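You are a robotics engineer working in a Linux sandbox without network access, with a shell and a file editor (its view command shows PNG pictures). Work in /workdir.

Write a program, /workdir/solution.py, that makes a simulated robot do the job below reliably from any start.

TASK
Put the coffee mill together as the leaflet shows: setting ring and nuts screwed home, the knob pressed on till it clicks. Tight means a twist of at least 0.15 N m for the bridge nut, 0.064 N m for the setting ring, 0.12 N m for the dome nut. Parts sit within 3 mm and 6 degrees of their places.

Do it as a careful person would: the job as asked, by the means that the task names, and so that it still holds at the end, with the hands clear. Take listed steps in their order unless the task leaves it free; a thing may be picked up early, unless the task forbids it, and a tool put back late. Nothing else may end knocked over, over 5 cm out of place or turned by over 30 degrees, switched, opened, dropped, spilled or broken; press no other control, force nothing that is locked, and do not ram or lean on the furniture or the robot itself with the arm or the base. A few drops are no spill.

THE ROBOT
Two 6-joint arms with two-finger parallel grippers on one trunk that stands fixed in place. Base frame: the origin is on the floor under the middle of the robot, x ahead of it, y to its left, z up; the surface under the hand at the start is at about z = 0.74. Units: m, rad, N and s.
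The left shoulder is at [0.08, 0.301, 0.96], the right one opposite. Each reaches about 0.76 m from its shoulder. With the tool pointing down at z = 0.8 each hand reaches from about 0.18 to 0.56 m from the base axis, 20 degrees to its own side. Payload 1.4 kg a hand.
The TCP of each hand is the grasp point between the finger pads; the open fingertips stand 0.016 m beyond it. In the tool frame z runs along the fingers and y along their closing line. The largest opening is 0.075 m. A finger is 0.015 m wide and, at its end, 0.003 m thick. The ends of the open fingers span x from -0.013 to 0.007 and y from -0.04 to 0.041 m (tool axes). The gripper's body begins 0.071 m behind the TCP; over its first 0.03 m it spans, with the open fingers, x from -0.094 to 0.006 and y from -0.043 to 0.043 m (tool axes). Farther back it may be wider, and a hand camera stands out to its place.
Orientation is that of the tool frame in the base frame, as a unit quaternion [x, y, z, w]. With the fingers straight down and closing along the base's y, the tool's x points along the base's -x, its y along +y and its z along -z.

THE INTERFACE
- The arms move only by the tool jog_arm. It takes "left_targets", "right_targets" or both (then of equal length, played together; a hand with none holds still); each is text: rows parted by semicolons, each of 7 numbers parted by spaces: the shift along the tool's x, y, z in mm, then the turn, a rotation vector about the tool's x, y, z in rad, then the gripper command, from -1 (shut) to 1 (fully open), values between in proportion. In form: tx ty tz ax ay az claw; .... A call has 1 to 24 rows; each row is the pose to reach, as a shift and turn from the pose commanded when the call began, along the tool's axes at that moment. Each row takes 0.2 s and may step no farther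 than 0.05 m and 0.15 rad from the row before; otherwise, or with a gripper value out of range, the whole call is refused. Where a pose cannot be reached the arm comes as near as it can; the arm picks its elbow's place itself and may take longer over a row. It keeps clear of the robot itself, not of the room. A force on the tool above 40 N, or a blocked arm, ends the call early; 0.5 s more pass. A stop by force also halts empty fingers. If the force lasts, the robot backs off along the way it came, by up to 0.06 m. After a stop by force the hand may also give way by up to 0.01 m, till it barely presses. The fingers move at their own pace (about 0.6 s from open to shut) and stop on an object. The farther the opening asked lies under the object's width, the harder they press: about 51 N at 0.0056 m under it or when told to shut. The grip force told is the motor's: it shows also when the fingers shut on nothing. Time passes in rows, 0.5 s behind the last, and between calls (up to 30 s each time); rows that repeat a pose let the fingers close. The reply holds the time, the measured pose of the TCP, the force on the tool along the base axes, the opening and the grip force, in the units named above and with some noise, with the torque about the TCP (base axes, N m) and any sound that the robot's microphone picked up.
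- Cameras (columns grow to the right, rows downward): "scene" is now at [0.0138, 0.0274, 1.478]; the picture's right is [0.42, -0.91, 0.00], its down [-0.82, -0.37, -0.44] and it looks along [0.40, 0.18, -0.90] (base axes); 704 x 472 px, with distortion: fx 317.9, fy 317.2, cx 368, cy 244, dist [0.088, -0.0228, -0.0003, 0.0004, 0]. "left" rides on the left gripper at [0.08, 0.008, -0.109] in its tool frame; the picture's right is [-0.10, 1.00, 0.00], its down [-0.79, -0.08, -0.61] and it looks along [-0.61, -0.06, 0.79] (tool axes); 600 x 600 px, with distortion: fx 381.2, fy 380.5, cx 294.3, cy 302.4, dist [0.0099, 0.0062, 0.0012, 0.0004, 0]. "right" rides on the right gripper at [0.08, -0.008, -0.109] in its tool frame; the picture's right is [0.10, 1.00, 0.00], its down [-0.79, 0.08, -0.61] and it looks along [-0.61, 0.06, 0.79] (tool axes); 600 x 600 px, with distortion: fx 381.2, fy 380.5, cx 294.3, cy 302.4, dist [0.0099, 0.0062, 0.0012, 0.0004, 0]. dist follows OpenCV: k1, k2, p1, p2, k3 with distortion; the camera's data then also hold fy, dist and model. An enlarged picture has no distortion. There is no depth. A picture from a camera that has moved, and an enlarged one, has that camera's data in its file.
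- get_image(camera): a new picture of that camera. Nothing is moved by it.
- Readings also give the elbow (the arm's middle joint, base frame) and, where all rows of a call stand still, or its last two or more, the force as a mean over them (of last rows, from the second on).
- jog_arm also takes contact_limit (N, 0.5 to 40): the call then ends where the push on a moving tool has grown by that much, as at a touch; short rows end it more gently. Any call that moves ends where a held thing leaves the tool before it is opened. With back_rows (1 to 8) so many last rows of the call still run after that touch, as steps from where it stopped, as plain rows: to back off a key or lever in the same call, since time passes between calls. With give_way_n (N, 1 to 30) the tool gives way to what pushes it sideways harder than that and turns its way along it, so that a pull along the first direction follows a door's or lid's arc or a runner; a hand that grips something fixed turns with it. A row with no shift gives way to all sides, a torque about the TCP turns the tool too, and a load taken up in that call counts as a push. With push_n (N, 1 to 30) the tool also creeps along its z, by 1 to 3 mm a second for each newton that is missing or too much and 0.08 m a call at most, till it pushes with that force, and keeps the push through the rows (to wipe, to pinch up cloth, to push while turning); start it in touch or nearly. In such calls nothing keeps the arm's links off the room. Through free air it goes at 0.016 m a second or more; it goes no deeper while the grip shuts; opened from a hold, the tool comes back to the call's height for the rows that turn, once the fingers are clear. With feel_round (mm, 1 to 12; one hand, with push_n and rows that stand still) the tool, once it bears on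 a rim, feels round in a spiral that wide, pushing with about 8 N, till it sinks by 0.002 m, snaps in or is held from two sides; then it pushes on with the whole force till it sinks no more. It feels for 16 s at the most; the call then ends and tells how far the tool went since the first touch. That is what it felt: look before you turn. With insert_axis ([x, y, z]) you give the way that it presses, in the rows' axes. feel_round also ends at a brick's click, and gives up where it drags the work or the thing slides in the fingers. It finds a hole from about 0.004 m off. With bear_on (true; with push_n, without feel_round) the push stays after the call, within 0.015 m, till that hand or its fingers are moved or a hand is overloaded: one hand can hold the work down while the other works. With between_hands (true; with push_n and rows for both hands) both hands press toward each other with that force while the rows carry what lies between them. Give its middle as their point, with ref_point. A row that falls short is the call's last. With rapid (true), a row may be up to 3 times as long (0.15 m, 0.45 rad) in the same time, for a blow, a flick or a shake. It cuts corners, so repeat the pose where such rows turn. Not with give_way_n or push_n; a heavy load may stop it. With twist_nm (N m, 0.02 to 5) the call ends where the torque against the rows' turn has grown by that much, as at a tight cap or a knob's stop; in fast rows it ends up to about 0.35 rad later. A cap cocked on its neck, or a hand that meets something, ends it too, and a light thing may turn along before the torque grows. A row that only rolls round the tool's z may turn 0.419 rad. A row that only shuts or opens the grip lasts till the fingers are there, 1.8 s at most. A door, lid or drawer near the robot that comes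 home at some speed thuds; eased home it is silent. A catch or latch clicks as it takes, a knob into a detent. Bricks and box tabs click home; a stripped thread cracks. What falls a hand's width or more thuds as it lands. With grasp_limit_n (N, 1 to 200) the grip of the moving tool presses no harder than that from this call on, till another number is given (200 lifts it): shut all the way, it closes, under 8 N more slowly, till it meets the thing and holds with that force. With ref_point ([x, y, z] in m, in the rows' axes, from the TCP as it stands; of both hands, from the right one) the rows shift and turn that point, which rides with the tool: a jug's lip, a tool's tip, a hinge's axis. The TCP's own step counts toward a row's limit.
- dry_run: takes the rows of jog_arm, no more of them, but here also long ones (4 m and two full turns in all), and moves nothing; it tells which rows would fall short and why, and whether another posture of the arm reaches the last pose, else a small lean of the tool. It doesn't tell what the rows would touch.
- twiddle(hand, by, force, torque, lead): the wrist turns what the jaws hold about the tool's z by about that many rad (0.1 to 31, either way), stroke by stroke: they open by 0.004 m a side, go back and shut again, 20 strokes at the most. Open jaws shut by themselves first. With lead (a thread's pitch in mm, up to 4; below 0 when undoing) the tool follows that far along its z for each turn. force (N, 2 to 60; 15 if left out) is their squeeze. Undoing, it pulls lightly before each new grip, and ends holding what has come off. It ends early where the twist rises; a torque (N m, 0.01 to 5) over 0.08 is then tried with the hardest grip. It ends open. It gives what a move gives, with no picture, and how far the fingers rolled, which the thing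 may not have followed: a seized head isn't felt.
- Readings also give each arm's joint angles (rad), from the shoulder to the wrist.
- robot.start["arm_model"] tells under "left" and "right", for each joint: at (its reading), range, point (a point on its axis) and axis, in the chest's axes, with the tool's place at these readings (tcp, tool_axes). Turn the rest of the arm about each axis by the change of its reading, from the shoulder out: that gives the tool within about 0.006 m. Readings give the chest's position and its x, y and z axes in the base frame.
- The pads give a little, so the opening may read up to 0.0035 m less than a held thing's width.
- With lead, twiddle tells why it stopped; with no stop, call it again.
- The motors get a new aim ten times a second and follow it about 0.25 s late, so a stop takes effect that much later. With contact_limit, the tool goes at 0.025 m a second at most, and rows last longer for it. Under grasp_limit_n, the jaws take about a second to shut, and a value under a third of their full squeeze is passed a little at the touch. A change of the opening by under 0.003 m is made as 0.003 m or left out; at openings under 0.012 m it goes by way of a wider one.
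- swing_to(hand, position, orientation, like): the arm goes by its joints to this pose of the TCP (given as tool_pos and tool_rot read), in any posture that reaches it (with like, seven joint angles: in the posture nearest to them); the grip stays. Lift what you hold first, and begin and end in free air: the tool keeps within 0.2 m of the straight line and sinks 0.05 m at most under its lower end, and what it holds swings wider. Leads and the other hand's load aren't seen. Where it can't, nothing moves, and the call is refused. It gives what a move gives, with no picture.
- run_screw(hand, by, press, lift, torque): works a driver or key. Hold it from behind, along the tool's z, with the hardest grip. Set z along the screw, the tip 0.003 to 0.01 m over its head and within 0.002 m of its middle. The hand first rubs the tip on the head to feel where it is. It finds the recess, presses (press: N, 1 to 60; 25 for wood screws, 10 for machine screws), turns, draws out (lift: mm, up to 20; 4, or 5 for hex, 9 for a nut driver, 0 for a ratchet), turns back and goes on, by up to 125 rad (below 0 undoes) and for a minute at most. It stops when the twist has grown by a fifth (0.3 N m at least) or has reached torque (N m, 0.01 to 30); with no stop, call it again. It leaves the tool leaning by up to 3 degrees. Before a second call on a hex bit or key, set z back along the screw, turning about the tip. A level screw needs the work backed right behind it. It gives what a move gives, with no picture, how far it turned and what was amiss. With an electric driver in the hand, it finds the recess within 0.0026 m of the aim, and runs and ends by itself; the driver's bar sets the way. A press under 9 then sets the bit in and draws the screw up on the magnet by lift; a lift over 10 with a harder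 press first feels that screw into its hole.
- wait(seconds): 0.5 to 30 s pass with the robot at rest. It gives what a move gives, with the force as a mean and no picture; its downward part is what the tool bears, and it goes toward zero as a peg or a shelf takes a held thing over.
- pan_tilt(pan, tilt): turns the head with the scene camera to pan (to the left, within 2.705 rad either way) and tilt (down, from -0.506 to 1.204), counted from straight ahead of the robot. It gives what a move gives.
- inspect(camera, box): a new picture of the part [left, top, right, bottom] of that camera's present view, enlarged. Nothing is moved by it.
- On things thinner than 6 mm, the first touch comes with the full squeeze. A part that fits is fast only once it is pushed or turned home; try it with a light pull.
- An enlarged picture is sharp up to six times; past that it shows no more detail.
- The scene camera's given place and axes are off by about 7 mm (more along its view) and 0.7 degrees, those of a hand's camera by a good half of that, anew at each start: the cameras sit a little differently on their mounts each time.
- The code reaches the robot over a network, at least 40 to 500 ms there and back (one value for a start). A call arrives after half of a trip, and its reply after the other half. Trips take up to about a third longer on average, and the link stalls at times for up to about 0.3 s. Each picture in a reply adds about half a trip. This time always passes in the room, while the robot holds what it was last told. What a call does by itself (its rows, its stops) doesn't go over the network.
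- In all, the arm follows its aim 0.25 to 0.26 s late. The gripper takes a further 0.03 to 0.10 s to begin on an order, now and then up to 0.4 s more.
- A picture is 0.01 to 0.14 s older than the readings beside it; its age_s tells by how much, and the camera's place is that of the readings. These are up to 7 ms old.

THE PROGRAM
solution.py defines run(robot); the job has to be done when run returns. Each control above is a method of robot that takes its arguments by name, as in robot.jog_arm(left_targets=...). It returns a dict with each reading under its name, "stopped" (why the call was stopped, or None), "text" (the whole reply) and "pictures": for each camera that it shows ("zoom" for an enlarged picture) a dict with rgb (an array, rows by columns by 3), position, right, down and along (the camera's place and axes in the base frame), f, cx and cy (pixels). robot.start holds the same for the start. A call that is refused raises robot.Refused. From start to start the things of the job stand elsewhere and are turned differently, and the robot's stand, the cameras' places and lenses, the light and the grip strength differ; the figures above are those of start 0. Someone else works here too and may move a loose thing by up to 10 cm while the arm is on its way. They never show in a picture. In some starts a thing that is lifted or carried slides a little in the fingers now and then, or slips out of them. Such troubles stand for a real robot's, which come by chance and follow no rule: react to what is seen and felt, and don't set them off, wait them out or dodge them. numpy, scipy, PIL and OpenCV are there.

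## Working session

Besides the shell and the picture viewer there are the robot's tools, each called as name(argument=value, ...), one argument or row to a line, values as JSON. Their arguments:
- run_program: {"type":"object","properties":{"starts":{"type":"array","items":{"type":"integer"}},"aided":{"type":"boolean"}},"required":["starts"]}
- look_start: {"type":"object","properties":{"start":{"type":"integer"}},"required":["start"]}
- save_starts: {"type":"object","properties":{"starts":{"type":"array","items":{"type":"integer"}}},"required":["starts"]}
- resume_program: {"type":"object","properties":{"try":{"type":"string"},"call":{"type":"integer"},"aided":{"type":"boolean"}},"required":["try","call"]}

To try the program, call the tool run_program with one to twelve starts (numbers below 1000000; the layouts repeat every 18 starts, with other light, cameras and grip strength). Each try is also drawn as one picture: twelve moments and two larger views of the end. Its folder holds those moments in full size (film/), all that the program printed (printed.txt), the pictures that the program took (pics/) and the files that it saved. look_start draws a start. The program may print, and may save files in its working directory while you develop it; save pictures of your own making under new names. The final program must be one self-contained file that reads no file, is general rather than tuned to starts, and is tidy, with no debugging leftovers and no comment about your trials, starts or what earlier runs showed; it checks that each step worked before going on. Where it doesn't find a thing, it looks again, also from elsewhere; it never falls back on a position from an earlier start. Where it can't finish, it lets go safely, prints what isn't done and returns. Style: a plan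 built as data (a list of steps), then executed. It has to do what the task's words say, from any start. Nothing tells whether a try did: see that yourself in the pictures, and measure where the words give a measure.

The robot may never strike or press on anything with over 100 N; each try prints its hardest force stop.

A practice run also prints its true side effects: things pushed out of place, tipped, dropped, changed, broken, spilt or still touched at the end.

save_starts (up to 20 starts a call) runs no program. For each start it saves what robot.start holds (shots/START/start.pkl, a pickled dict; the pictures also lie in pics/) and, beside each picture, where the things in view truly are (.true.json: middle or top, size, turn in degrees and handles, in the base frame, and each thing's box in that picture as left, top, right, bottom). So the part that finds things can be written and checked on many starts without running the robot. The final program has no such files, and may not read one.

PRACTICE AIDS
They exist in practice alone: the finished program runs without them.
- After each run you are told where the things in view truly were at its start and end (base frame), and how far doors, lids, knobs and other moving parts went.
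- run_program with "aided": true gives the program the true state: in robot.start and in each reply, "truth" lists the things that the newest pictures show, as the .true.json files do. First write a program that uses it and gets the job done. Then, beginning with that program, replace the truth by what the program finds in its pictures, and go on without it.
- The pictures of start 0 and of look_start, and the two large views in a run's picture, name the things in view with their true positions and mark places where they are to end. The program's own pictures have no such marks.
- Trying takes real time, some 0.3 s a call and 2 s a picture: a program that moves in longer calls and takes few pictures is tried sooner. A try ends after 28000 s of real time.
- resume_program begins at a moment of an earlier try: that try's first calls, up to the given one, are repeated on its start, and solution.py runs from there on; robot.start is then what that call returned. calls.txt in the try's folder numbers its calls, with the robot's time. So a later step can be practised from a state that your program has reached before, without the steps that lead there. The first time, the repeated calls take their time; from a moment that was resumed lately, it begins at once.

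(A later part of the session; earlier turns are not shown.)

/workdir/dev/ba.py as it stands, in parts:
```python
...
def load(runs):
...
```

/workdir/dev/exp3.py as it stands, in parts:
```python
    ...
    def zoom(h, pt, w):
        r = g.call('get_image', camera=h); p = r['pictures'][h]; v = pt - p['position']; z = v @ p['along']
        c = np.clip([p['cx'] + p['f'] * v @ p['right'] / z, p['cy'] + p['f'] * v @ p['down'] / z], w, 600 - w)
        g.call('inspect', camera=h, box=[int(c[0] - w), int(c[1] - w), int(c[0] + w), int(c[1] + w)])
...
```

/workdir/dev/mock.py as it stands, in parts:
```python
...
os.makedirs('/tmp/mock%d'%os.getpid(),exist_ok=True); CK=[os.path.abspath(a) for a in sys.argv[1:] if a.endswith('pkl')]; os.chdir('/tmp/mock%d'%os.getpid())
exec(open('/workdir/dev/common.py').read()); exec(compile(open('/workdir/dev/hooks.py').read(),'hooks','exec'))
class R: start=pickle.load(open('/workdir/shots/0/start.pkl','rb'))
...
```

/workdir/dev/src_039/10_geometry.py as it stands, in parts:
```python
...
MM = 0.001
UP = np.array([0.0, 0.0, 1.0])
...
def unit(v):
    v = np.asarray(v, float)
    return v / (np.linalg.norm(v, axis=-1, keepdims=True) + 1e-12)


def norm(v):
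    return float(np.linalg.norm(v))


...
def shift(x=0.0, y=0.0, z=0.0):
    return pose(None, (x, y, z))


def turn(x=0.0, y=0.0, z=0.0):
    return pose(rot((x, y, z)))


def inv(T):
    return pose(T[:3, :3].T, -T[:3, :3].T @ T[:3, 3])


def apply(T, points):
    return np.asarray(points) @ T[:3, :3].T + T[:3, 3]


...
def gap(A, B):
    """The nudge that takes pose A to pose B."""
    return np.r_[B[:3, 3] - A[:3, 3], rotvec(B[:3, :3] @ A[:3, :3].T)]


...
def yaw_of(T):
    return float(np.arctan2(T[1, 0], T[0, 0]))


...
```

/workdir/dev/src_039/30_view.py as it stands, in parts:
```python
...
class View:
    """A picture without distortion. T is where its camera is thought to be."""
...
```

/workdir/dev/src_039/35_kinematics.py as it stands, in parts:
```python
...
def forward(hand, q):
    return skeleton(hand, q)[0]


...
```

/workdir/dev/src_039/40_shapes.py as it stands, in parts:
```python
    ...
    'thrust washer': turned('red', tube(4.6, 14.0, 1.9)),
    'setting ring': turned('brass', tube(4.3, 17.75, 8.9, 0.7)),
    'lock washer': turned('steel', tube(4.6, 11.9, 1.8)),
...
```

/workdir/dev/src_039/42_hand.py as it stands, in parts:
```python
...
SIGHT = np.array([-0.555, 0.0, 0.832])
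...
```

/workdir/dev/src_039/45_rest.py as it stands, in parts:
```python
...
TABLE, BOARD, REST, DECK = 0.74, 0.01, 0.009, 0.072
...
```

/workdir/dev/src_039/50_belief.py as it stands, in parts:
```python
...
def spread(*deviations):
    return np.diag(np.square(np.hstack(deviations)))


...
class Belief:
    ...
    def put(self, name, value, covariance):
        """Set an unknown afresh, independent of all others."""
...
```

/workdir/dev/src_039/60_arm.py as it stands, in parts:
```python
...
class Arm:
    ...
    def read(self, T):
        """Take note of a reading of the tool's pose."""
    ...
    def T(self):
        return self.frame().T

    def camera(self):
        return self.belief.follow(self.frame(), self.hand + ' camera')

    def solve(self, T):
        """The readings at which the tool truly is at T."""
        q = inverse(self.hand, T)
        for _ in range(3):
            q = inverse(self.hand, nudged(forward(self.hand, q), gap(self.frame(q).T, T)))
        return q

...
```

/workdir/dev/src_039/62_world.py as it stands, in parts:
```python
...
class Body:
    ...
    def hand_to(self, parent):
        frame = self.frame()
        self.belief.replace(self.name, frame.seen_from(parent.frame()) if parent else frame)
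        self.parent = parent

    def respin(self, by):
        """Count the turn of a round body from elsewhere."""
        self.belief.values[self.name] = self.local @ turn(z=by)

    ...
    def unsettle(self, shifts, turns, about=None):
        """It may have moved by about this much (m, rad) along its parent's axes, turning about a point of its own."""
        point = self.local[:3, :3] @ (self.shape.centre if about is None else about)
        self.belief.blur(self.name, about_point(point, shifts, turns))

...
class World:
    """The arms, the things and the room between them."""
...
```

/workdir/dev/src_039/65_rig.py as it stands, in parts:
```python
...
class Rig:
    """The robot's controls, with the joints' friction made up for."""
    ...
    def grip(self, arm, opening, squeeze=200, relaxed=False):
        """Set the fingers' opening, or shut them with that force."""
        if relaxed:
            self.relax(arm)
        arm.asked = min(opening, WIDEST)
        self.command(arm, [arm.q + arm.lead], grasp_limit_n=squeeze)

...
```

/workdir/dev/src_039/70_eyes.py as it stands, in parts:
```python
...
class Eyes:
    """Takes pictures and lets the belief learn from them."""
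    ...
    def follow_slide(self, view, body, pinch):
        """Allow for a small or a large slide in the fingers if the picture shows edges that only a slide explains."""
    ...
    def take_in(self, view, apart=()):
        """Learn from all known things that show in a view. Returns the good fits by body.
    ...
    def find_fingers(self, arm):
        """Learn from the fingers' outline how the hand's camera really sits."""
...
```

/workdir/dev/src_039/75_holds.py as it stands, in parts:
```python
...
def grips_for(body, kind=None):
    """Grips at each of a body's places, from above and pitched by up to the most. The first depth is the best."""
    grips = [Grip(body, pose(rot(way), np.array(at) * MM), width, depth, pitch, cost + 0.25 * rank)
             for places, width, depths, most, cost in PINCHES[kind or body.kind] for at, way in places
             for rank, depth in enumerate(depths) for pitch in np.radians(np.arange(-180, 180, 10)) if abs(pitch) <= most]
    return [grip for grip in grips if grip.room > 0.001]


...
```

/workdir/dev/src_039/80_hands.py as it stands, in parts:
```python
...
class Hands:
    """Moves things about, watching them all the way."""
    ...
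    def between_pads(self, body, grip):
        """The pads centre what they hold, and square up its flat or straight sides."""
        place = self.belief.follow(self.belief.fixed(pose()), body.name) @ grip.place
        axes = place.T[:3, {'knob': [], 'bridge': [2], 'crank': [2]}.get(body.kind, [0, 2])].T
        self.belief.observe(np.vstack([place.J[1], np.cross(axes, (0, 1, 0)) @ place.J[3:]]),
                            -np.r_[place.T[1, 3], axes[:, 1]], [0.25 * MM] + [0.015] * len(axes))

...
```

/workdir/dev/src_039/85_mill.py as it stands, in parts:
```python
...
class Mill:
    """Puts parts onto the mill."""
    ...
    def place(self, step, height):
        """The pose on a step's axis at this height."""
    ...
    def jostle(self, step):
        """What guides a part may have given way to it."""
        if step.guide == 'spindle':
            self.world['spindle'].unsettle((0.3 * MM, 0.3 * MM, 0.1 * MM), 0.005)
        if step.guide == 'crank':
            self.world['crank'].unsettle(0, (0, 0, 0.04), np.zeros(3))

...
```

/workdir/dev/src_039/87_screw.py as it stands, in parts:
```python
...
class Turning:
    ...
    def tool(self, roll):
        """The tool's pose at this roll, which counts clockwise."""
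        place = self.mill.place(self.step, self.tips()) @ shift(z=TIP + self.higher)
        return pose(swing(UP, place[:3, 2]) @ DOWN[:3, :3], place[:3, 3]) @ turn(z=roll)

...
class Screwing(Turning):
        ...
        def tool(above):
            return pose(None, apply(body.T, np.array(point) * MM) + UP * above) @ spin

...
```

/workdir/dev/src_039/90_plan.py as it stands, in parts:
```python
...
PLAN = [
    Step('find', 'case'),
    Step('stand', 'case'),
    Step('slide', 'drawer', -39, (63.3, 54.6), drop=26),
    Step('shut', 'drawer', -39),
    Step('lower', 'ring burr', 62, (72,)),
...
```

View /tmp/m.png

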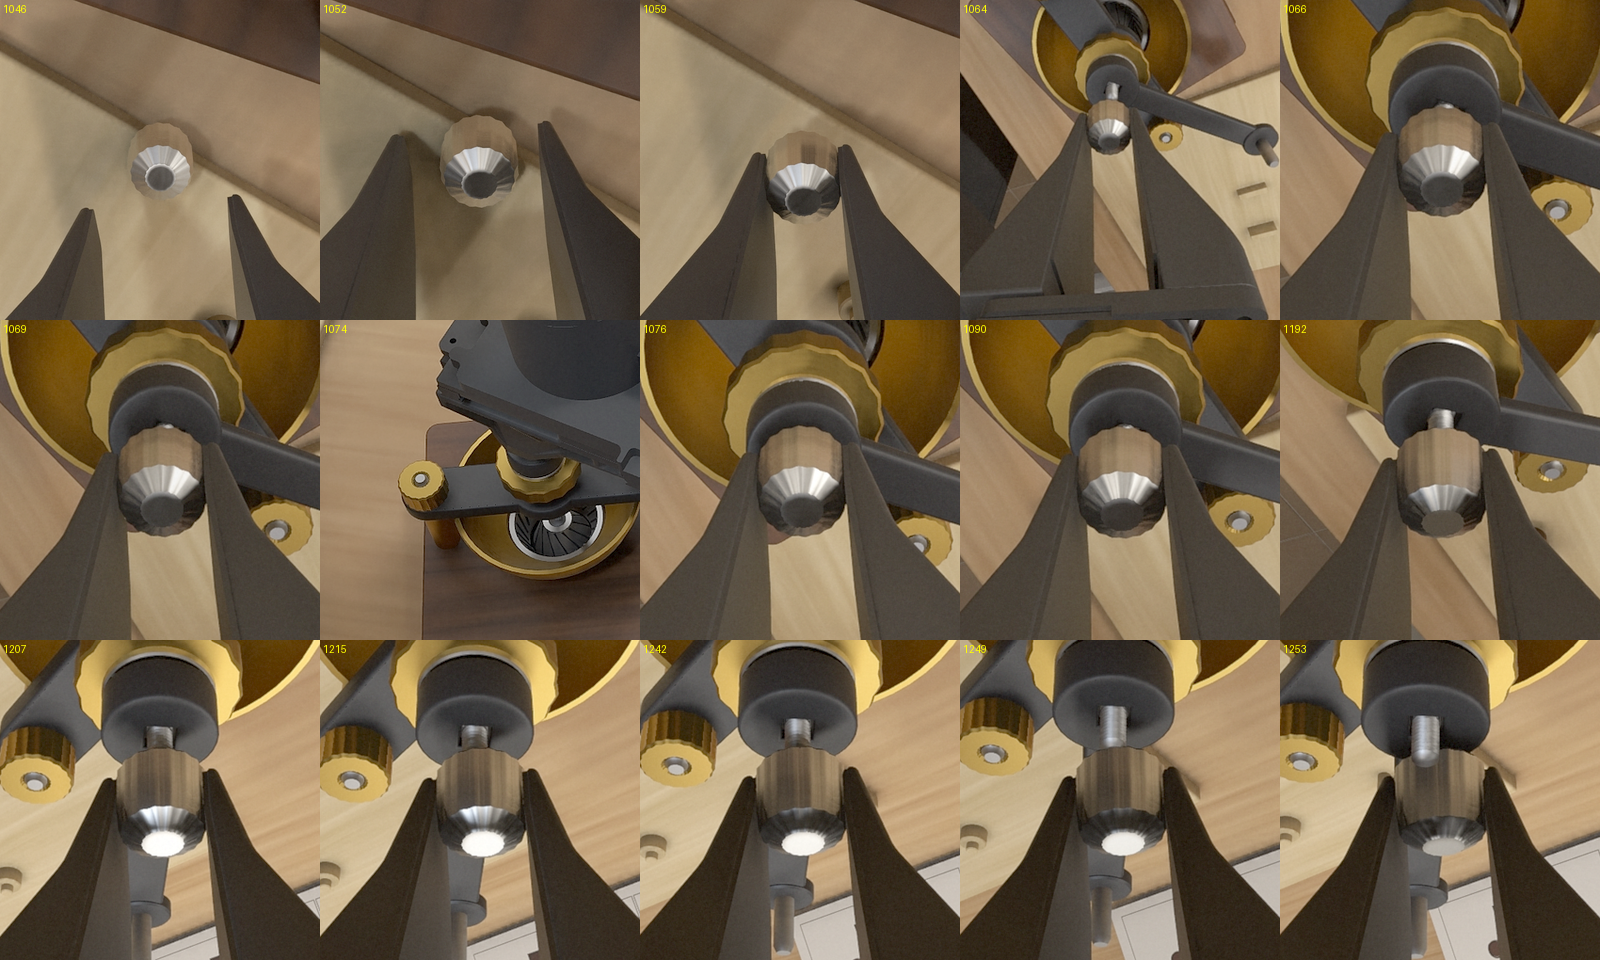

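```bash
cd /workdir && cat src/55_match.py; cat dev/common.py; cat > dev/seq.py <<'E'
import sys,glob,os,json,numpy as np
run=glob.glob('/workdir/runs/*start'+sys.argv[1])[-1]; a,b=map(int,sys.argv[2:4])
calls=[l.split() for l in open(run+'/calls.txt') if l.split()[0].isdigit()]
fs=sorted((f for f in glob.glob(run+'/pics/*.png') if not os.path.basename(f).startswith('000')),key=lambda f:int(os.path.basename(f).split('_')[0])); it=iter(fs); out=[]; mv=''
for c in calls:
    if c[3] in('inspect','get_image'):
        f=next(it); n=int(os.path.basename(f).split('_')[0]); d=json.load(open(f[:-4]+'.json'))
        if a<=n<=b: out.append(f"{mv} {n}{'H' if d['position'][2]>1.3 else ''}/{d['f']/100:.0f}")
        mv=''
    else: mv+='.' if c[3]=='jog_arm' else 'S'
print(''.join(out))
E
python3 dev/seq.py 1005 960 1290
```

```text
# ---------------------------------------------------------------- fitting a shape to a picture

class Trace:
    """The visible edges of a shape at T (camera's frame), and how a nudge of T would move them across themselves."""

    def __init__(self, view, shape, T, others, count=160):
        self.view, self.shape = view, shape
        self.points, self.edges = visible_edges(view, shape, T, others, count)
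        self.move(T)

    def move(self, T):
        view, shape = self.view, self.shape
        self.T = T
        there = apply(T, self.points)
        self.pixels = view.pixels(there)
        self.normals = edge_normals(view, shape, T, self.points, self.edges)
        self.zoom = view.f / max(np.median(there[:, 2]), 0.03) if len(there) else 1.0
        push = np.c_[self.normals, -(self.normals * there[:, :2]).sum(1) / there[:, 2]] * view.f / there[:, 2:]
        twist = np.cross(there - T[:3, 3], push)
        if shape.turned:
            twist -= np.outer(twist @ T[:3, 2], T[:3, 2])
        swell = (push * (unit(shape.sides[self.edges].sum(1)) @ T[:3, :3].T)).sum(1)
        self.slopes = np.c_[push, twist, swell]


class Fit:
    """A shape drawn onto the edges of a picture, beginning at start. It is expected at mean, with that doubt.

    A seventh unknown lets the shape swell a little, so that bevels and glare do not pass for distance."""

    def __init__(self, view, shape, start, mean, doubt, others, width):
        stiffness = np.linalg.inv(np.pad(doubt, (0, 1)) + spread([2e-5] * 3, [2e-4] * 3, 1.5e-4))
        trace = Trace(view, shape, start, others)
        self.T, self.quality, self.trace = start, 0.0, trace
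        finest = max(0.8, 0.16 * MM * trace.zoom)
        widths = np.geomspace(max(width, finest), finest, 2 + int(2 * np.log2(max(width / finest, 1))))
        for k, width in enumerate(widths):
            if k and k == len(widths) - 2:
                trace = Trace(view, shape, self.T, others)
            if len(trace.points) < 12:
                return
            trace.move(self.T)
            J = trace.slopes
            offsets, strengths = peaks(view.contrast(trace.pixels, trace.normals, int(3 * width + 2)))
            home, step = np.r_[gap(self.T, mean), 0], np.zeros(7)
            for _ in range(4):
                near = strengths * np.exp(-0.5 * ((offsets - (J @ step)[:, None]) / width) ** 2)
                total = near.sum(1)
                found, trust = (near * offsets).sum(1) / (total + 1e-12), total / (total + 0.15)
                weights = trust * min(0.25, 16 / len(J)) / width ** 2
                information, pull = J.T @ (J * weights[:, None]), J.T @ (weights * found)
                step = np.linalg.solve(information * 8 + stiffness, pull * 8 + stiffness @ home)
            self.T = nudged(self.T, step[:6])
        self.trace, self.hits = trace, near.max(1)
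        self.quality = float(self.hits.mean())
        share = information[:6, 6] / (information[6, 6] + stiffness[6, 6])
        self.information = information[:6, :6] - np.outer(share, information[6, :6])
        self.pull = pull[:6] - share * pull[6] - self.information @ home[:6]
        moved = np.linalg.solve(self.information + stiffness[:6, :6], self.pull)
        self.surprise = float(moved @ stiffness[:6, :6] @ moved)

    def merit(self):
        return self.quality - 0.006 * self.surprise if self.quality else -1.0

    def lopsided(self):
        """By how much the edges are seen less well on the worst side of the outline than overall."""
        sides = np.maximum(unit(self.trace.pixels - self.trace.pixels.mean(0)) @ circle(1, 12).T, 0) ** 2
        return self.quality - (self.hits @ sides / (sides.sum(0) + 1e-9)).min()

    def crosswise(self):
        """The share of the edges seen that run across the most of them: 0 for lines that run side by side, 0.5 for a circle."""
        return np.linalg.eigvalsh((self.trace.normals.T * self.hits) @ self.trace.normals)[0] / self.hits.sum()


def likely_starts(view, trace, doubt, count=3):
    """Poses within the doubt at which the traced edges lie best on those of the picture."""
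    T, pixels = trace.T, trace.pixels
    there = apply(T, trace.points)
    centre = there.mean(0)
    flat = np.c_[np.eye(2), -centre[:2] / centre[2]] * view.f / centre[2]
    slide = flat @ np.c_[np.eye(3), -skew(centre - T[:3, 3])]
    scatter = slide @ doubt @ slide.T + np.eye(2)
    gain = doubt @ slide.T @ np.linalg.inv(scatter)
    sizes, ways = np.linalg.eigh(doubt - gain @ slide @ doubt)
    root = ways * np.sqrt(np.maximum(sizes, 0))
    _, bends, modes = np.linalg.svd(trace.slopes[:, :6] @ root / np.sqrt(len(pixels)), full_matrices=False)
    scale = min(1.0, 1 / (trace.shape.grain * trace.zoom) * 1.3, 3.0 / max(bends[0], 1e-3))
    steps = [np.linspace(-2.4, 2.4, n + 1)[:-1] + 2.4 / n for n in np.clip(bends[:3] * scale, 0, 3).round().astype(int) * 2 + 1]
    reach = np.minimum(np.sqrt(np.diag(scatter)) * 3.5 + 2, 200)
    edges = EdgeMap(view, pixels.min(0) - reach - 3 * bends[0], pixels.max(0) + reach + 3 * bends[0], scale)
    reach = np.ceil(reach * scale).astype(int)
    shifts = np.stack(np.meshgrid(*(np.arange(-r, r + 1) / scale for r in reach)), -1)
    unlikely = 0.006 * np.einsum('ijk,kl,ijl->ij', shifts, np.linalg.inv(scatter), shifts)
    some = np.linspace(0, len(pixels) - 1, min(len(pixels), 70)).astype(int)
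    found = []
    for amounts in itertools.product(*steps):
        bend = root @ modes[:3].T @ amounts
        score = edges.slide(view.pixels(apply(nudged(T, bend), trace.points[some])), trace.normals[some], reach)
        score = score - unlikely - 0.006 * np.dot(amounts, amounts)
        found += [(score[at], bend + gain @ shifts[at]) for at in summits(score, count)]
    found.sort(key=first, reverse=True)
    kept = []
    for score, nudge in found:
        apart = (np.sqrt(np.mean((trace.slopes[:, :6] @ (nudge - other)) ** 2)) * scale > 1.6 for other in kept)
        if len(kept) < count and score > found[0][0] - 0.12 and all(apart):
            kept.append(nudge)
    return [nudged(T, nudge) for nudge in kept], 1.6 / scale


def summits(score, count):
    """Where a table has its highest local maxima."""
    score = np.ascontiguousarray(score, np.float32)
    rows, columns = np.nonzero(score >= cv2.dilate(score, np.ones((5, 5), np.uint8)))
    best = np.argsort(-score[rows, columns])[:count]
    return list(zip(rows[best], columns[best]))


def match(view, shape, T, doubt, others):
    """The best fit of a shape that is expected at T (camera's frame), or None if too little of it shows."""
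    trace = Trace(view, shape, T, others)
    if len(trace.points) < 16:
        return None
    slopes = trace.slopes[:, :6]
    width = 1.5 * np.sqrt(np.mean(((slopes @ doubt) * slopes).sum(1)))
    starts = [T]
    if width > max(2.0, 0.6 * shape.grain * trace.zoom):
        starts, width = likely_starts(view, trace, doubt)
    return max((Fit(view, shape, start, T, doubt, others, width) for start in starts), key=Fit.merit)


def preference(view, shape, poses, others, apart):
    """By how much the edges that only the first of two poses has are seen better than those that only the second has."""
    traces, seen = [Trace(view, shape, T, others, 700) for T in poses], []
    for trace, other in (traces, traces[::-1]):
        own = cKDTree(other.pixels).query(trace.pixels)[0] > apart * trace.zoom
        offsets, strengths = peaks(view.contrast(trace.pixels, trace.normals, 6))
        hits = (strengths * np.exp(-0.5 * (offsets / max(0.35 * apart * trace.zoom, 0.8)) ** 2)).max(1)
        seen.append(np.mean([*hits[own], *[0.3] * 6]))
    return seen[0] - seen[1]
import pickle, glob, json, sys, time
for _f in sorted(glob.glob('/workdir/src/*.py')): exec(compile(open(_f).read(),_f,'exec'))
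np.set_printoptions(precision=2, suppress=True, linewidth=200)
..S..S.. 967/4 968/11. 970/11. 972/11. 974/11...... 981/11S.. 985/4. 987/8.. 990/8... 994/8.. 997/11S. 1000/4. 1002/8......S. 1011/4 1012/10. 1014/11. 1017/10.. 1020/10... 1024/10S.. 1028/4. 1030/8. 1032/8.. 1035/8.. 1038/8.. 1041/11S.. 1045/4 1046/11. 1048/11. 1050/11. 1052/11...... 1059/11S.. 1064/4. 1066/8.. 1069/8.. 1072/8. 1074H/17. 1076/8... 1080/8. 1082H/18. 1084/8..... 1090/8.. 1093/8. 1095/8. 1097H/18. 1099/8. 1101H/17. 1103/8....... 1111/8..... 1117/8....... 1125/8........ 1134H/18. 1136/8....... 1144/8....... 1152/8....... 1161/8........ 1170H/18. 1172/8....... 1180/8....... 1188/8... 1192/8. 1194H/17. 1196/8. 1198H/18.S. 1202/4. 1204/8.. 1207/8. 1209/8..... 1215/8. 1217H/18. 1219/8. 1221H/18. 1223/8. 1225H/18. 1227/8. 1229H/18. 1231/8. 1233H/18. 1235/8...... 1242/8. 1244H/18. 1246/8.. 1249/8.. 1253/8.. 1256/11S. 1259/4 1260/11S. 1263/4 1264/11S... 1269/4 1270/11S...S.. 1278/4 1279/11S..S.. 1286/4 1287/11
```

save_starts(
  starts=[1004,1005],
)

```text
shots/1004: start.pkl, pics/000_scene.true.json, pics/000_right.true.json, pics/000_left.true.json
shots/1005: start.pkl, pics/000_scene.true.json, pics/000_right.true.json, pics/000_left.true.json
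```

```bash
cd /workdir && grep -n "PASSED\|PUSH" dev/hooks.py | cut -c1-260; for r in runs/03[678]*; do awk -v r=${r: -3} '/ STEP 15 /{f=1} / STEP 16 /{f=0} f && / PASSED /{print r, $0}' $r/log.txt | head -3 | cut -c1-130; done | head -60
```

```text
132:wrap_log(Mill,'enter',lambda s,r,arm,goal,step,mouth,*a,**k: log('PASSED' if r else 'BLOCKED',mouth,mm(gap(arm.load.T,goal(mouth))).round(1),*stat(s.rig,arm)))
147 1282 1912.8 PASSED 156.5 [ 1.5  1.6  2.6 -0.3  0.4  0. ] Mz 0.05 F [-0.4 -1.8  2.3] lead [  3.  15.  11. -15.  14.   8.] open 
148 1129 1712.0 PASSED 156.5 [ 0.2 -0.1  2.7 -0.   0.1 -0. ] Mz 0.01 F [-2.2  0.9  2.8] lead [  2.  17.  12. -15.  -3.   3.] open 
149 1224 2173.1 PASSED 156.5 [ 0.3  0.9  2.8 -0.4 -0.2  0. ] Mz 0.0 F [-0.8 -1.6  1.6] lead [ 2. 18.  5. -7. 13.  7.] open 0.017 3
150 1605 2129.9 PASSED 156.5 [ 1.8  0.9  4.7  0.3 -0.2 -0. ] Mz 0.03 F [-1.  -1.6  1.1] lead [  2.  17.   4. -13.   8.   3.] open 
151 1082 1561.5 PASSED 156.5 [ 0.2  1.2  6.3  0.2 -0.  -0. ] Mz -0.01 F [3.5 2.9 0.3] lead [ -2. -12.   7.  -7.  -5.  -6.] open 0.
152 1208 1681.4 PASSED 156.5 [-0.9  1.   4.3 -0.   0.3  0. ] Mz 0.03 F [-0.9 -0.7  1.8] lead [ 2. 18.  1. -2.  2.  4.] open 0.0168
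153 1081 1645.7 PASSED 156.5 [-0.7  1.   5.7  0.2 -0.2  0. ] Mz 0.05 F [0.8 1.3 0.9] lead [  4.   4.  11. -11.   6.   1.] open 0.0
156 1113 1608.1 PASSED 156.5 [ 0.2  0.4  5.9  0.3  0.  -0. ] Mz -0.03 F [-1.8 -5.7 -0.6] lead [ -6.   9.  -0.  -4. -10.  -9.] open
154 1071 1893.6 PASSED 156.5 [ 0.5  0.3  2.4  0.1 -0.2 -0. ] Mz -0.04 F [3.  0.5 5.1] lead [ -1.   7.  19. -21.  -6.  -8.] open 0.
155 1298 1767.0 PASSED 156.5 [-0.1  0.   2.9 -0.3 -0.1 -0. ] Mz -0.04 F [ 1.7 -1.   6.2] lead [ -1.  11.  18. -19.  -2.  -3.] open
158 1112 1629.3 PASSED 156.5 [0.  0.5 3.5 0.  0.2 0. ] Mz 0.0 F [ 0.8 -2.4  2.4] lead [  4.  -5.  13. -12.   6.   7.] open 0.0166 
160  973 1436.5 PASSED 156.5 [ 0.7  0.2  3.8  0.1 -0.2 -0. ] Mz -0.03 F [1.6 0.6 2.5] lead [  2.  12.  18. -19.   3.  -2.] open 0.
161 1178 1557.6 PASSED 156.5 [ 0.6  0.6  2.9  0.1 -0.2 -0. ] Mz 0.01 F [ 3.8 -1.8  4.1] lead [ -1.  -6.  19. -18.   4.  -3.] open 
162 1209 1704.3 PASSED 156.5 [-0.3 -0.1  2.7 -0.3  0.5  0. ] Mz 0.01 F [-1.3  1.1  3.5] lead [  8.  14.  12. -11.  15.  14.] open 
163 1010 1404.7 PASSED 156.5 [ 0.4  0.4  2.3  0.2 -0.1 -0. ] Mz -0.04 F [ 1.2 -0.1  5.3] lead [ -0.  17.  17. -18.  -5.  -1.] open
164 1264 1702.0 PASSED 156.5 [-0.3  0.2  3.7 -0.2 -0.1 -0. ] Mz -0.06 F [ 2.2 -2.1  4.1] lead [  2.   4.  20. -17.  -1.   4.] open
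167 1407 2187.2 PASSED 156.5 [ 0.2 -0.8  3.1 -0.6 -0.1  0. ] Mz 0.04 F [3.8 2.6 5.6] lead [ 2. 16.  8. -4. 13.  8.] open 0.0168 33
174 1194 1637.9 PASSED 156.5 [ 1.1 -0.6  3.  -0.1  0.2 -0. ] Mz -0.01 F [-0.3  0.5  2.8] lead [ -3.  17.   8. -10.  -9.  -7.] open
181 1041 1517.9 PASSED 156.5 [ 2.3  0.9  2.3 -0.4 -0.4  0. ] Mz 0.0 F [ 0.2 -0.1  6.7] lead [  4.  16.  17. -26.   9.  -3.] open 0
183 1139 1777.0 PASSED 156.5 [-0.6  0.5  2.8 -0.7 -0.3 -0. ] Mz 0.0 F [-1.8 -1.2  2.8] lead [ 6. 18.  6. -6. 16.  9.] open 0.0164 
184 1229 1953.0 PASSED 156.5 [-0.9 -0.2  2.2 -0.4  0.2  0. ] Mz 0.01 F [ 0.4 -1.6  3.6] lead [  5.  15.  16. -18.  11.   3.] open 
185 1094 1678.1 PASSED 156.5 [ 0.9 -1.   2.9  0.1  0.1 -0. ] Mz -0.01 F [1.  1.8 3. ] lead [ -2.   4.  24. -20.  -7.  -3.] open 0.
187 1041 1583.5 PASSED 156.5 [ 0.7 -0.4  3.5 -0.2 -0.2  0. ] Mz 0.02 F [-3.6 -3.9  0.9] lead [ -3.  15.  11. -12.  10.  -4.] open 
188 1095 1522.1 PASSED 156.5 [ 0.2  0.3  2.8 -0.2 -0.3  0. ] Mz 0.02 F [-0.2 -0.9  3.1] lead [  2.  16.   9. -12.  12.   5.] open 
189 1640 2399.1 PASSED 156.5 [-0.7  0.2  3.1 -0.5 -0.1  0. ] Mz 0.01 F [3.6 1.5 4.9] lead [ 2. 14. 10. -7. 12.  7.] open 0.0166 32
191 1236 1963.3 PASSED 156.5 [ 1.1  0.6  2.9  0.   0.1 -0. ] Mz -0.09 F [1.7 0.1 4.4] lead [ -0.  18.   9. -13.  -3.  -3.] open 0.
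193 1260 2088.6 PASSED 156.5 [-0.2  0.5  2.3  0.2  0.1  0. ] Mz -0.01 F [ 2.8 -0.2  4.8] lead [  2.  18.  13. -13.  -5.   4.] open
195  998 1502.7 PASSED 156.5 [ 0.9  0.6  2.5  0.1 -0.1  0. ] Mz -0.02 F [-0.9  0.3  4.1] lead [  2.  17.  16. -18.  -4.  -2.] open
211 1814 2856.2 PASSED 156.5 [ 0.3  0.3  2.2 -0.2 -0.   0. ] Mz 0.02 F [-0.9 -0.9  3. ] lead [  5.  18.  16. -20.   8.   9.] open 
```

```bash
cd /workdir && sed -n 181,188p dev/hooks.py | cut -c1-260; for r in runs/03[678]*; do awk -v r=${r: -3} '/ STEP /{s=$4} / GLANCE /{print r, s, $0}' $r/log.txt | cut -c1-170; done | awk '$2==15' | head -30;  for r in runs/03[678]*; do awk -v r=${r: -3} '/ STEP /{s=$4} / GLANCE /{print s}' $r/log.txt; done | sort -n | uniq -c | tr '\n' ';'; sed -n '/^SHAPES/,/^NAMES/p' src/40_shapes.py | grep -n -A3 "dome nut'\|'spindle'" | cut -c1-170
```

```text
_glance=Eyes.glance
def glance(self,body,dry=False):
    b=self.belief; keep=dict(b.values),b.P.copy(); rel=lambda: apply(inv(self.world['case'].T)@body.T,body.shape.centre)*1e3
    r0=rel(); r=_glance(self,body); d=self.world['case'].T[:3,:3]@(rel()-r0); e=rel_err(self.world,body)
    log('GLANCE',dry,body.name,round(r[body].quality,2) if body in r else None,'before',(e-d).round(1),'after',e.round(1),'sight',body.parent.T[:3,:3]@SIGHT)
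    if dry: b.values.update(keep[0]); b.P=keep[1]
    return r
Eyes.glance=glance
147 15 1223 1857.9 GLANCE False dome nut None before [-1.6 -2.7 -2.9] after [-1.6 -2.7 -2.9] sight [ 0.02 -0.01 -1.  ]
147 15 1233 1866.7 GLANCE False dome nut None before [-1.3 -2.4 -3.4] after [-1.3 -2.4 -3.4] sight [ 0.02 -0.03 -1.  ]
147 15 1241 1874.1 GLANCE False dome nut None before [-1.1 -2.4 -3.2] after [-1.1 -2.4 -3.2] sight [ 0.02 -0.02 -1.  ]
147 15 1249 1881.6 GLANCE False dome nut None before [-1.7 -2.5 -3.6] after [-1.7 -2.5 -3.6] sight [ 0.02 -0.02 -1.  ]
147 15 1263 1894.8 GLANCE False dome nut None before [-0.9 -2.1 -4.4] after [-0.9 -2.1 -4.4] sight [ 0.01 -0.01 -1.  ]
147 15 1276 1906.2 GLANCE False dome nut None before [-0.5 -1.3 -4.6] after [-0.5 -1.3 -4.6] sight [ 0.02 -0.02 -1.  ]
150 15 1575 2104.0 GLANCE False dome nut None before [-1.6 -1.2 -1.9] after [-1.6 -1.2 -1.9] sight [ 0.07  0.02 -1.  ]
152 15 1199 1673.3 GLANCE False dome nut None before [ 2.8 -1.3 -3.4] after [ 2.8 -1.3 -3.5] sight [ 0.36 -0.58 -0.73]
156 15 1080 1578.5 GLANCE False dome nut None before [-2.7  0.4 -4. ] after [-2.7  0.4 -4. ] sight [-0.04  0.03 -1.  ]
156 15 1087 1584.5 GLANCE False dome nut None before [-2.7  0.5 -3.6] after [-2.7  0.5 -3.6] sight [-0.02  0.03 -1.  ]
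156 15 1098 1594.2 GLANCE False dome nut None before [-2.1  0.3 -3.2] after [-2.1  0.3 -3.2] sight [-0.02  0.03 -1.  ]
162 15 1206 1701.2 GLANCE False dome nut None before [-0.4 -0.6  0.3] after [-0.4 -0.6  0.3] sight [-0.15 -0.17 -0.97]
175 15 1374 1880.5 GLANCE False dome nut None before [1.3 0.3 2.5] after [1.3 0.3 2.5] sight [-0.25 -0.26 -0.93]
175 15 1409 1907.0 GLANCE False dome nut None before [0.2 0.3 3.1] after [0.2 0.3 3.1] sight [-0.26 -0.26 -0.93]
175 15 1444 1933.6 GLANCE False dome nut None before [-0.2 -0.8  3.5] after [-0.2 -0.8  3.5] sight [-0.26 -0.25 -0.93]
175 15 1479 1959.9 GLANCE False dome nut None before [0.4 0.3 4.1] after [0.4 0.3 4.1] sight [-0.25 -0.25 -0.94]
175 15 1514 1986.9 GLANCE False dome nut None before [ 0.  -0.5  4.4] after [ 0.  -0.5  4.4] sight [-0.25 -0.24 -0.94]
175 15 1549 2013.3 GLANCE False dome nut None before [ 0.6 -0.1  4.6] after [ 0.6 -0.1  4.6] sight [-0.25 -0.24 -0.94]
175 15 1584 2040.0 GLANCE False dome nut None before [1.2 0.5 4.9] after [1.2 0.5 4.9] sight [-0.24 -0.23 -0.94]
175 15 1619 2066.7 GLANCE False dome nut None before [0.3 1.3 5.4] after [0.3 1.3 5.4] sight [-0.22 -0.24 -0.95]
175 15 1661 2112.4 GLANCE False dome nut 0.59 before [0.5 0.2 5.4] after [-0.2  0.6  4.8] sight [ 0.07  0.31 -0.95]
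175 15 1696 2139.6 GLANCE False dome nut 0.6 before [-0.4 -0.7  5.1] after [-0.7  0.3  4.9] sight [ 0.08  0.29 -0.95]
175 15 1731 2167.1 GLANCE False dome nut 0.6 before [ 0.7 -0.3  4.9] after [0.  0.  4.4] sight [ 0.07  0.3  -0.95]
175 15 1766 2194.8 GLANCE False dome nut 0.56 before [ 0.  -0.3  5.1] after [-0.8  0.2  4.5] sight [ 0.06  0.3  -0.95]
175 15 1801 2222.4 GLANCE False dome nut 0.63 before [ 0.7 -0.3  4.5] after [0.3 0.3 4.2] sight [ 0.06  0.3  -0.95]
175 15 1836 2249.9 GLANCE False dome nut 0.63 before [0.3 0.3 4.9] after [-0.3  0.4  4.4] sight [ 0.06  0.3  -0.95]
175 15 1848 2260.6 GLANCE False dome nut 0.59 before [-0.1  0.5  3.8] after [-0.3  0.5  3.5] sight [ 0.04  0.3  -0.95]
175 15 1883 2287.9 GLANCE False dome nut 0.59 before [ 0.  -0.8  4.7] after [-0.5 -0.1  4.4] sight [ 0.05  0.3  -0.95]
175 15 1934 2354.0 GLANCE False dome nut 0.73 before [-0.1  0.6  2.9] after [0.2 0.8 3.2] sight [ 0.62 -0.19 -0.76]
175 15 1938 2359.2 GLANCE False dome nut 0.73 before [0.4 0.3 3.3] after [0.5 0.2 3.3] sight [ 0.6  -0.19 -0.78]
     18 2;      2 4;      5 5;      1 7;     18 8;     10 10;      3 11;      4 12;     73 15;5:    'spindle': turned('steel', lathe([(0, 0), (4.0, 0), (4.0, 5.0), (13.5, 5.0), (13.5, 10.0), (6.7, 27.0), (3.9, 27.0),
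6-                                      (3.9, 82.2), (3.1, 83.0), (3.1, 94.1), (2.4, 94.1), (2.4, 103.2), (0, 103.2)], 20)),
7-    'funnel': turned('brass', lathe([(22.6, 0.3), (26.0, 0.3), (26.0, 8.5), (41.8, 35.8), (39.7, 35.8), (22.6, 8.7),
8-                                     (22.6, 0.3)], 44)),
--
17:    'dome nut': turned('steel', lathe([(0, 9), (2.9, 9), (2.9, 0.6), (3.45, 0), (8.4, 0), (8.9, 0.6), (8.9, 8), (8.05, 13),
18-                                       (4.0, 15.8), (0, 15.8)])),
19-    'knob': turned('walnut', lathe([(0, 0.2), (8.4, 0.2), (9.0, 6.6), (13.5, 21.0), (13.8, 23.6), (11.5, 31.2),
20-                                    (5.8, 33.9), (0, 34.8)])),
```

```bash
cd /workdir && cat > dev/emu.py <<'E'
# emulate the estimator on the pictures of an unaided run
exec(open('/workdir/dev/common.py').read())
from PIL import Image
run='/workdir/runs/039_start1005'
class R: start=pickle.load(open('/workdir/shots/1005/start.pkl','rb'))
w=World(R.start); rig=Rig(R,w); eyes=Eyes(rig); hands=Hands(rig,eyes); mill=Mill(hands); arm=w.arms['left']; w.arms['right'].q=np.array([-1.6,.35,1.4,1.3,0,0])
def pic(n,cam='left'):
    f=glob.glob(f'{run}/pics/{n:03d}_*.png')[0]; d=json.load(open(f[:-4]+'.json')); d['rgb']=np.array(Image.open(f).convert('RGB')); v=View(d); v.camera=cam
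    if cam!='scene': T=v.told@inv(arm.mount); arm.aim=T; arm.read(T); arm.lead*=0
    v.T=eyes.camera(v).T; return v
first_pic=sorted(int(f.split('/')[-1].split('_')[0]) for f in glob.glob(run+'/pics/*zoom.png'))[0]
eyes.picture=lambda *a,**k: pic(first_pic); eyes.find_fingers(arm)
case=w['case']; case.put(shift(.346,.188,TABLE)@turn(z=np.radians(105)),spread(1e-3,1e-3,2e-4,.003,.003,.01))
for st in PLAN[4:14]: w[st.name].put(shift(st.x*MM,0,st.seat*MM),spread(4e-4,4e-4,3e-4,.004,.004,.01),case)
for n,o in((967,.016),(968,.016),(970,.016)): pass
crank=w['crank']; crank.put(shift(0,0,.138)@turn(z=np.radians(-145)),spread(4e-4,4e-4,3e-4,.02,.02,.05),case)
nut=w['dome nut']; nut.put(shift(.36,.081,.75),spread(1e-3,1e-3,3e-4,.01,.01,.01)); arm.opening=.0312
def show(n,fits): print(n,{b.name[:6]:round(f.quality,2) for b,f in fits.items() if b.name in('dome nut','crank','setting ring','spindle')},end=' ')
for n in(1045,1046,1048,1050,1052): eyes.take_in(pic(n))
g=[g for g in grips_for(nut)]; T=arm.T; nut.respin(yaw_of(inv(nut.T)@T@inv(g[0].tool@turn(y=0))))
best=min(((norm(gap(nut.T@turn(z=h)@k.tool,T)*(100,100,100,1,1,1)),h,i) for i,k in enumerate(g) for h in (0,np.pi))); nut.respin(best[1]); grip=g[best[2]]; print(best,grip.tool)
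arm.read(forward('left',arm.solve(nut.T@grip.tool))); arm.lead*=0; nut.hand_to(arm); arm.load,arm.grip,arm.opening=nut,grip,.0167
nut.unsettle((.8e-3,1.5e-3,.6e-3),(.04,.012,.04),grip.place[:3,3]); hands.between_pads(nut,grip); st=PLAN[15]
for n in (1059,1064,1066,1069,1072,0,1076,1080,0,1084,1090,1093,1095,0,1099,0,1103,1111,1117,1125,0,1136,1144,1152,1161,0,1172,1180,1188,1192,0,1196,0,1202,1204,1207,1209,1215,0,1219,0,1223,0,1227,0,1231,0,1235,1242,0,1246,1249,1253):
    if not n: nut.unsettle(.4e-3,.03,grip.place[:3,3]); mill.jostle(st); continue
    v=pic(n); eyes.follow_slide(v,nut,grip.place[:3,3]); show(n,eyes.take_in(v)); d=nut.T[:3,3]-mill.place(st,156.5)[:3,3]; s=unit((arm.T[:3,:3]@SIGHT)*(1,1,0))
    print('far/side/up',np.array([d@s,d@np.cross(UP,s),d[2]])*1e3,'tilt',np.degrees([nut.T[:3,2]@s,nut.T[:3,2]@np.cross(UP,s)]).round(),'in hand',apply(nut.local,grip.place[:3,3])*1e3)
E
python3 dev/emu.py 2>&1 | cut -c1-190 | sed "s/'//g"
```

```text
(0.22402203282491268, 3.141592653589793, 53) [[-0.98  0.    0.17 -0.  ]
 [ 0.    1.    0.    0.  ]
 [-0.17  0.   -0.98  0.02]
 [ 0.    0.    0.    1.  ]]
1059 {dome n: 0.49} far/side/up [  93.5   -59.83 -124.04] tilt [ 8. -1.] in hand [-0.91 -0.21 13.39]
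1064 {crank: 0.69, settin: 0.64, spindl: 0.61, dome n: 0.72} far/side/up [ 2.59 -1.54 10.15] tilt [4. 0.] in hand [-0.63 -0.19 12.9 ]
1066 {crank: 0.8, settin: 0.55, spindl: 0.49, dome n: 0.68} far/side/up [ 1.91 -0.55 -1.02] tilt [3. 0.] in hand [-0.57 -0.2  12.64]
1069 {crank: 0.81, settin: 0.55, spindl: 0.53, dome n: 0.69} far/side/up [ 1.78 -0.53 -0.67] tilt [2. 0.] in hand [-0.47 -0.19 12.39]
1072 {crank: 0.79, settin: 0.55, spindl: 0.67, dome n: 0.73} far/side/up [ 0.47 -0.31 -0.24] tilt [2. 0.] in hand [-0.34 -0.18 12.14]
1076 {crank: 0.8, settin: 0.54, dome n: 0.73} far/side/up [ 0.26 -0.08 -4.21] tilt [2. 0.] in hand [-0.23 -0.17 11.84]
1080 {spindl: 0.49, dome n: 0.73} far/side/up [ 0.38 -0.43  0.09] tilt [1. 0.] in hand [-0.1  -0.17 11.64]
1084 {crank: 0.77, settin: 0.53, dome n: 0.73} far/side/up [-1.03 -0.1  -2.42] tilt [1. 0.] in hand [ 0.04 -0.19 11.45]
1090 {crank: 0.57, spindl: 0.64, dome n: 0.7} far/side/up [ 0.   -1.78  0.34] tilt [1. 0.] in hand [ 0.15 -0.17 11.28]
1093 {crank: 0.58, spindl: 0.51, dome n: 0.73} far/side/up [ 1.06 -0.39  0.28] tilt [1. 0.] in hand [ 0.24 -0.16 11.19]
1095 {crank: 0.57, spindl: 0.57, dome n: 0.72} far/side/up [ 0.73 -0.66  0.07] tilt [1. 0.] in hand [ 0.31 -0.15 11.1 ]
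1099 {crank: 0.53, spindl: 0.63, settin: 0.57, dome n: 0.73} far/side/up [-1.62 -0.36 -2.91] tilt [2. 0.] in hand [ 0.52 -0.15 10.99]
1103 {spindl: 0.54, dome n: 0.73} far/side/up [-2.7   0.46 -2.93] tilt [1. 1.] in hand [ 0.66 -0.13 10.79]
1111 {crank: 0.42, spindl: 0.49, dome n: 0.72} far/side/up [-1.98 -0.22 -0.76] tilt [1. 0.] in hand [ 0.8  -0.12 10.6 ]
1117 {spindl: 0.41, dome n: 0.7} far/side/up [-2.19  0.    1.7 ] tilt [0. 0.] in hand [ 0.91 -0.11 10.44]
1125 {dome n: 0.71} far/side/up [-2.1   0.02  1.72] tilt [0. 0.] in hand [ 1.   -0.1  10.31]
1136 {crank: 0.41, spindl: 0.59, settin: 0.57, dome n: 0.7} far/side/up [-2.13 -0.01 -2.  ] tilt [2. 0.] in hand [ 1.15 -0.08 10.19]
1144 {dome n: 0.64} far/side/up [-1.18 -0.51  0.57] tilt [ 1. -0.] in hand [ 1.28 -0.04 10.03]
1152 {dome n: 0.67} far/side/up [-1.71 -0.45  1.3 ] tilt [ 1. -0.] in hand [ 1.41 -0.04  9.88]
1161 {spindl: 0.42, dome n: 0.66} far/side/up [-1.89 -0.15  1.23] tilt [ 1. -0.] in hand [ 1.5  -0.03  9.76]
1172 {spindl: 0.5, dome n: 0.67} far/side/up [-1.3   0.2  -1.76] tilt [3. 0.] in hand [ 1.66 -0.01  9.65]
1180 {dome n: 0.64} far/side/up [-1.23  0.56  2.06] tilt [2. 0.] in hand [ 1.78 -0.03  9.5 ]
1188 {dome n: 0.66} far/side/up [-1.07  0.57  2.13] tilt [2. 0.] in hand [ 1.89 -0.03  9.37]
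1192 {spindl: 0.52, dome n: 0.65} far/side/up [ 0.29 -0.06  2.26] tilt [0. 0.] in hand [ 1.96 -0.02  9.23]
1196 {settin: 0.53, spindl: 0.57, dome n: 0.67} far/side/up [-2.87 -0.34 -1.08] tilt [3. 1.] in hand [2.1  0.03 9.09]
1202 {crank: 0.66, spindl: 0.74, settin: 0.64, dome n: 0.72} far/side/up [ 0.11  1.38 12.4 ] tilt [ 1. -0.] in hand [ 2.15 -0.01  9.11]
1204 {crank: 0.59, settin: 0.54, dome n: 0.7, spindl: 0.8} far/side/up [1.37 0.16 2.08] tilt [ 1. -0.] in hand [2.14 0.01 9.06]
1207 {crank: 0.63, settin: 0.54, spindl: 0.88, dome n: 0.69} far/side/up [1.13 0.15 2.47] tilt [ 1. -0.] in hand [2.16 0.01 9.06]
1209 {crank: 0.65, settin: 0.55, dome n: 0.7, spindl: 0.86} far/side/up [1.3  0.21 2.63] tilt [2. 1.] in hand [2.18 0.01 9.02]
1215 {crank: 0.62, settin: 0.55, dome n: 0.68, spindl: 0.86} far/side/up [1.17 1.12 2.65] tilt [1. 0.] in hand [2.19 0.02 8.99]
1219 {crank: 0.65, settin: 0.57, dome n: 0.65, spindl: 0.9} far/side/up [1.62 1.17 2.68] tilt [1. 0.] in hand [ 2.2  -0.01  8.94]
1223 {crank: 0.64, settin: 0.55, dome n: 0.67, spindl: 0.91} far/side/up [2.59 1.46 2.72] tilt [1. 1.] in hand [ 2.23 -0.01  8.91]
1227 {crank: 0.66, settin: 0.57, dome n: 0.67, spindl: 0.87} far/side/up [0.96 1.11 2.73] tilt [2. 0.] in hand [2.25 0.07 8.84]
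1231 {crank: 0.64, settin: 0.59, dome n: 0.61, spindl: 0.92} far/side/up [2.14 1.35 2.82] tilt [1. 1.] in hand [ 2.3  -0.    8.79]
1235 {crank: 0.64, settin: 0.58, dome n: 0.64, spindl: 0.86} far/side/up [3.33 1.71 2.49] tilt [2. 0.] in hand [2.35 0.12 8.63]
1242 {crank: 0.65, settin: 0.57, dome n: 0.64, spindl: 0.93} far/side/up [2.17 0.62 2.8 ] tilt [2. 0.] in hand [2.43 0.12 8.55]
1246 {crank: 0.66, settin: 0.58, dome n: 0.6, spindl: 0.85} far/side/up [3.88 0.54 2.95] tilt [0. 0.] in hand [2.45 0.09 8.48]
1249 {crank: 0.63, settin: 0.58, dome n: 0.58, spindl: 0.65} far/side/up [5.19 1.22 3.29] tilt [1. 1.] in hand [2.52 0.07 8.45]
1253 {crank: 0.63, settin: 0.57, dome n: 0.57, spindl: 0.84} far/side/up [ 9.83  2.06 -3.05] tilt [1. 1.] in hand [2.5  0.05 8.54]
```

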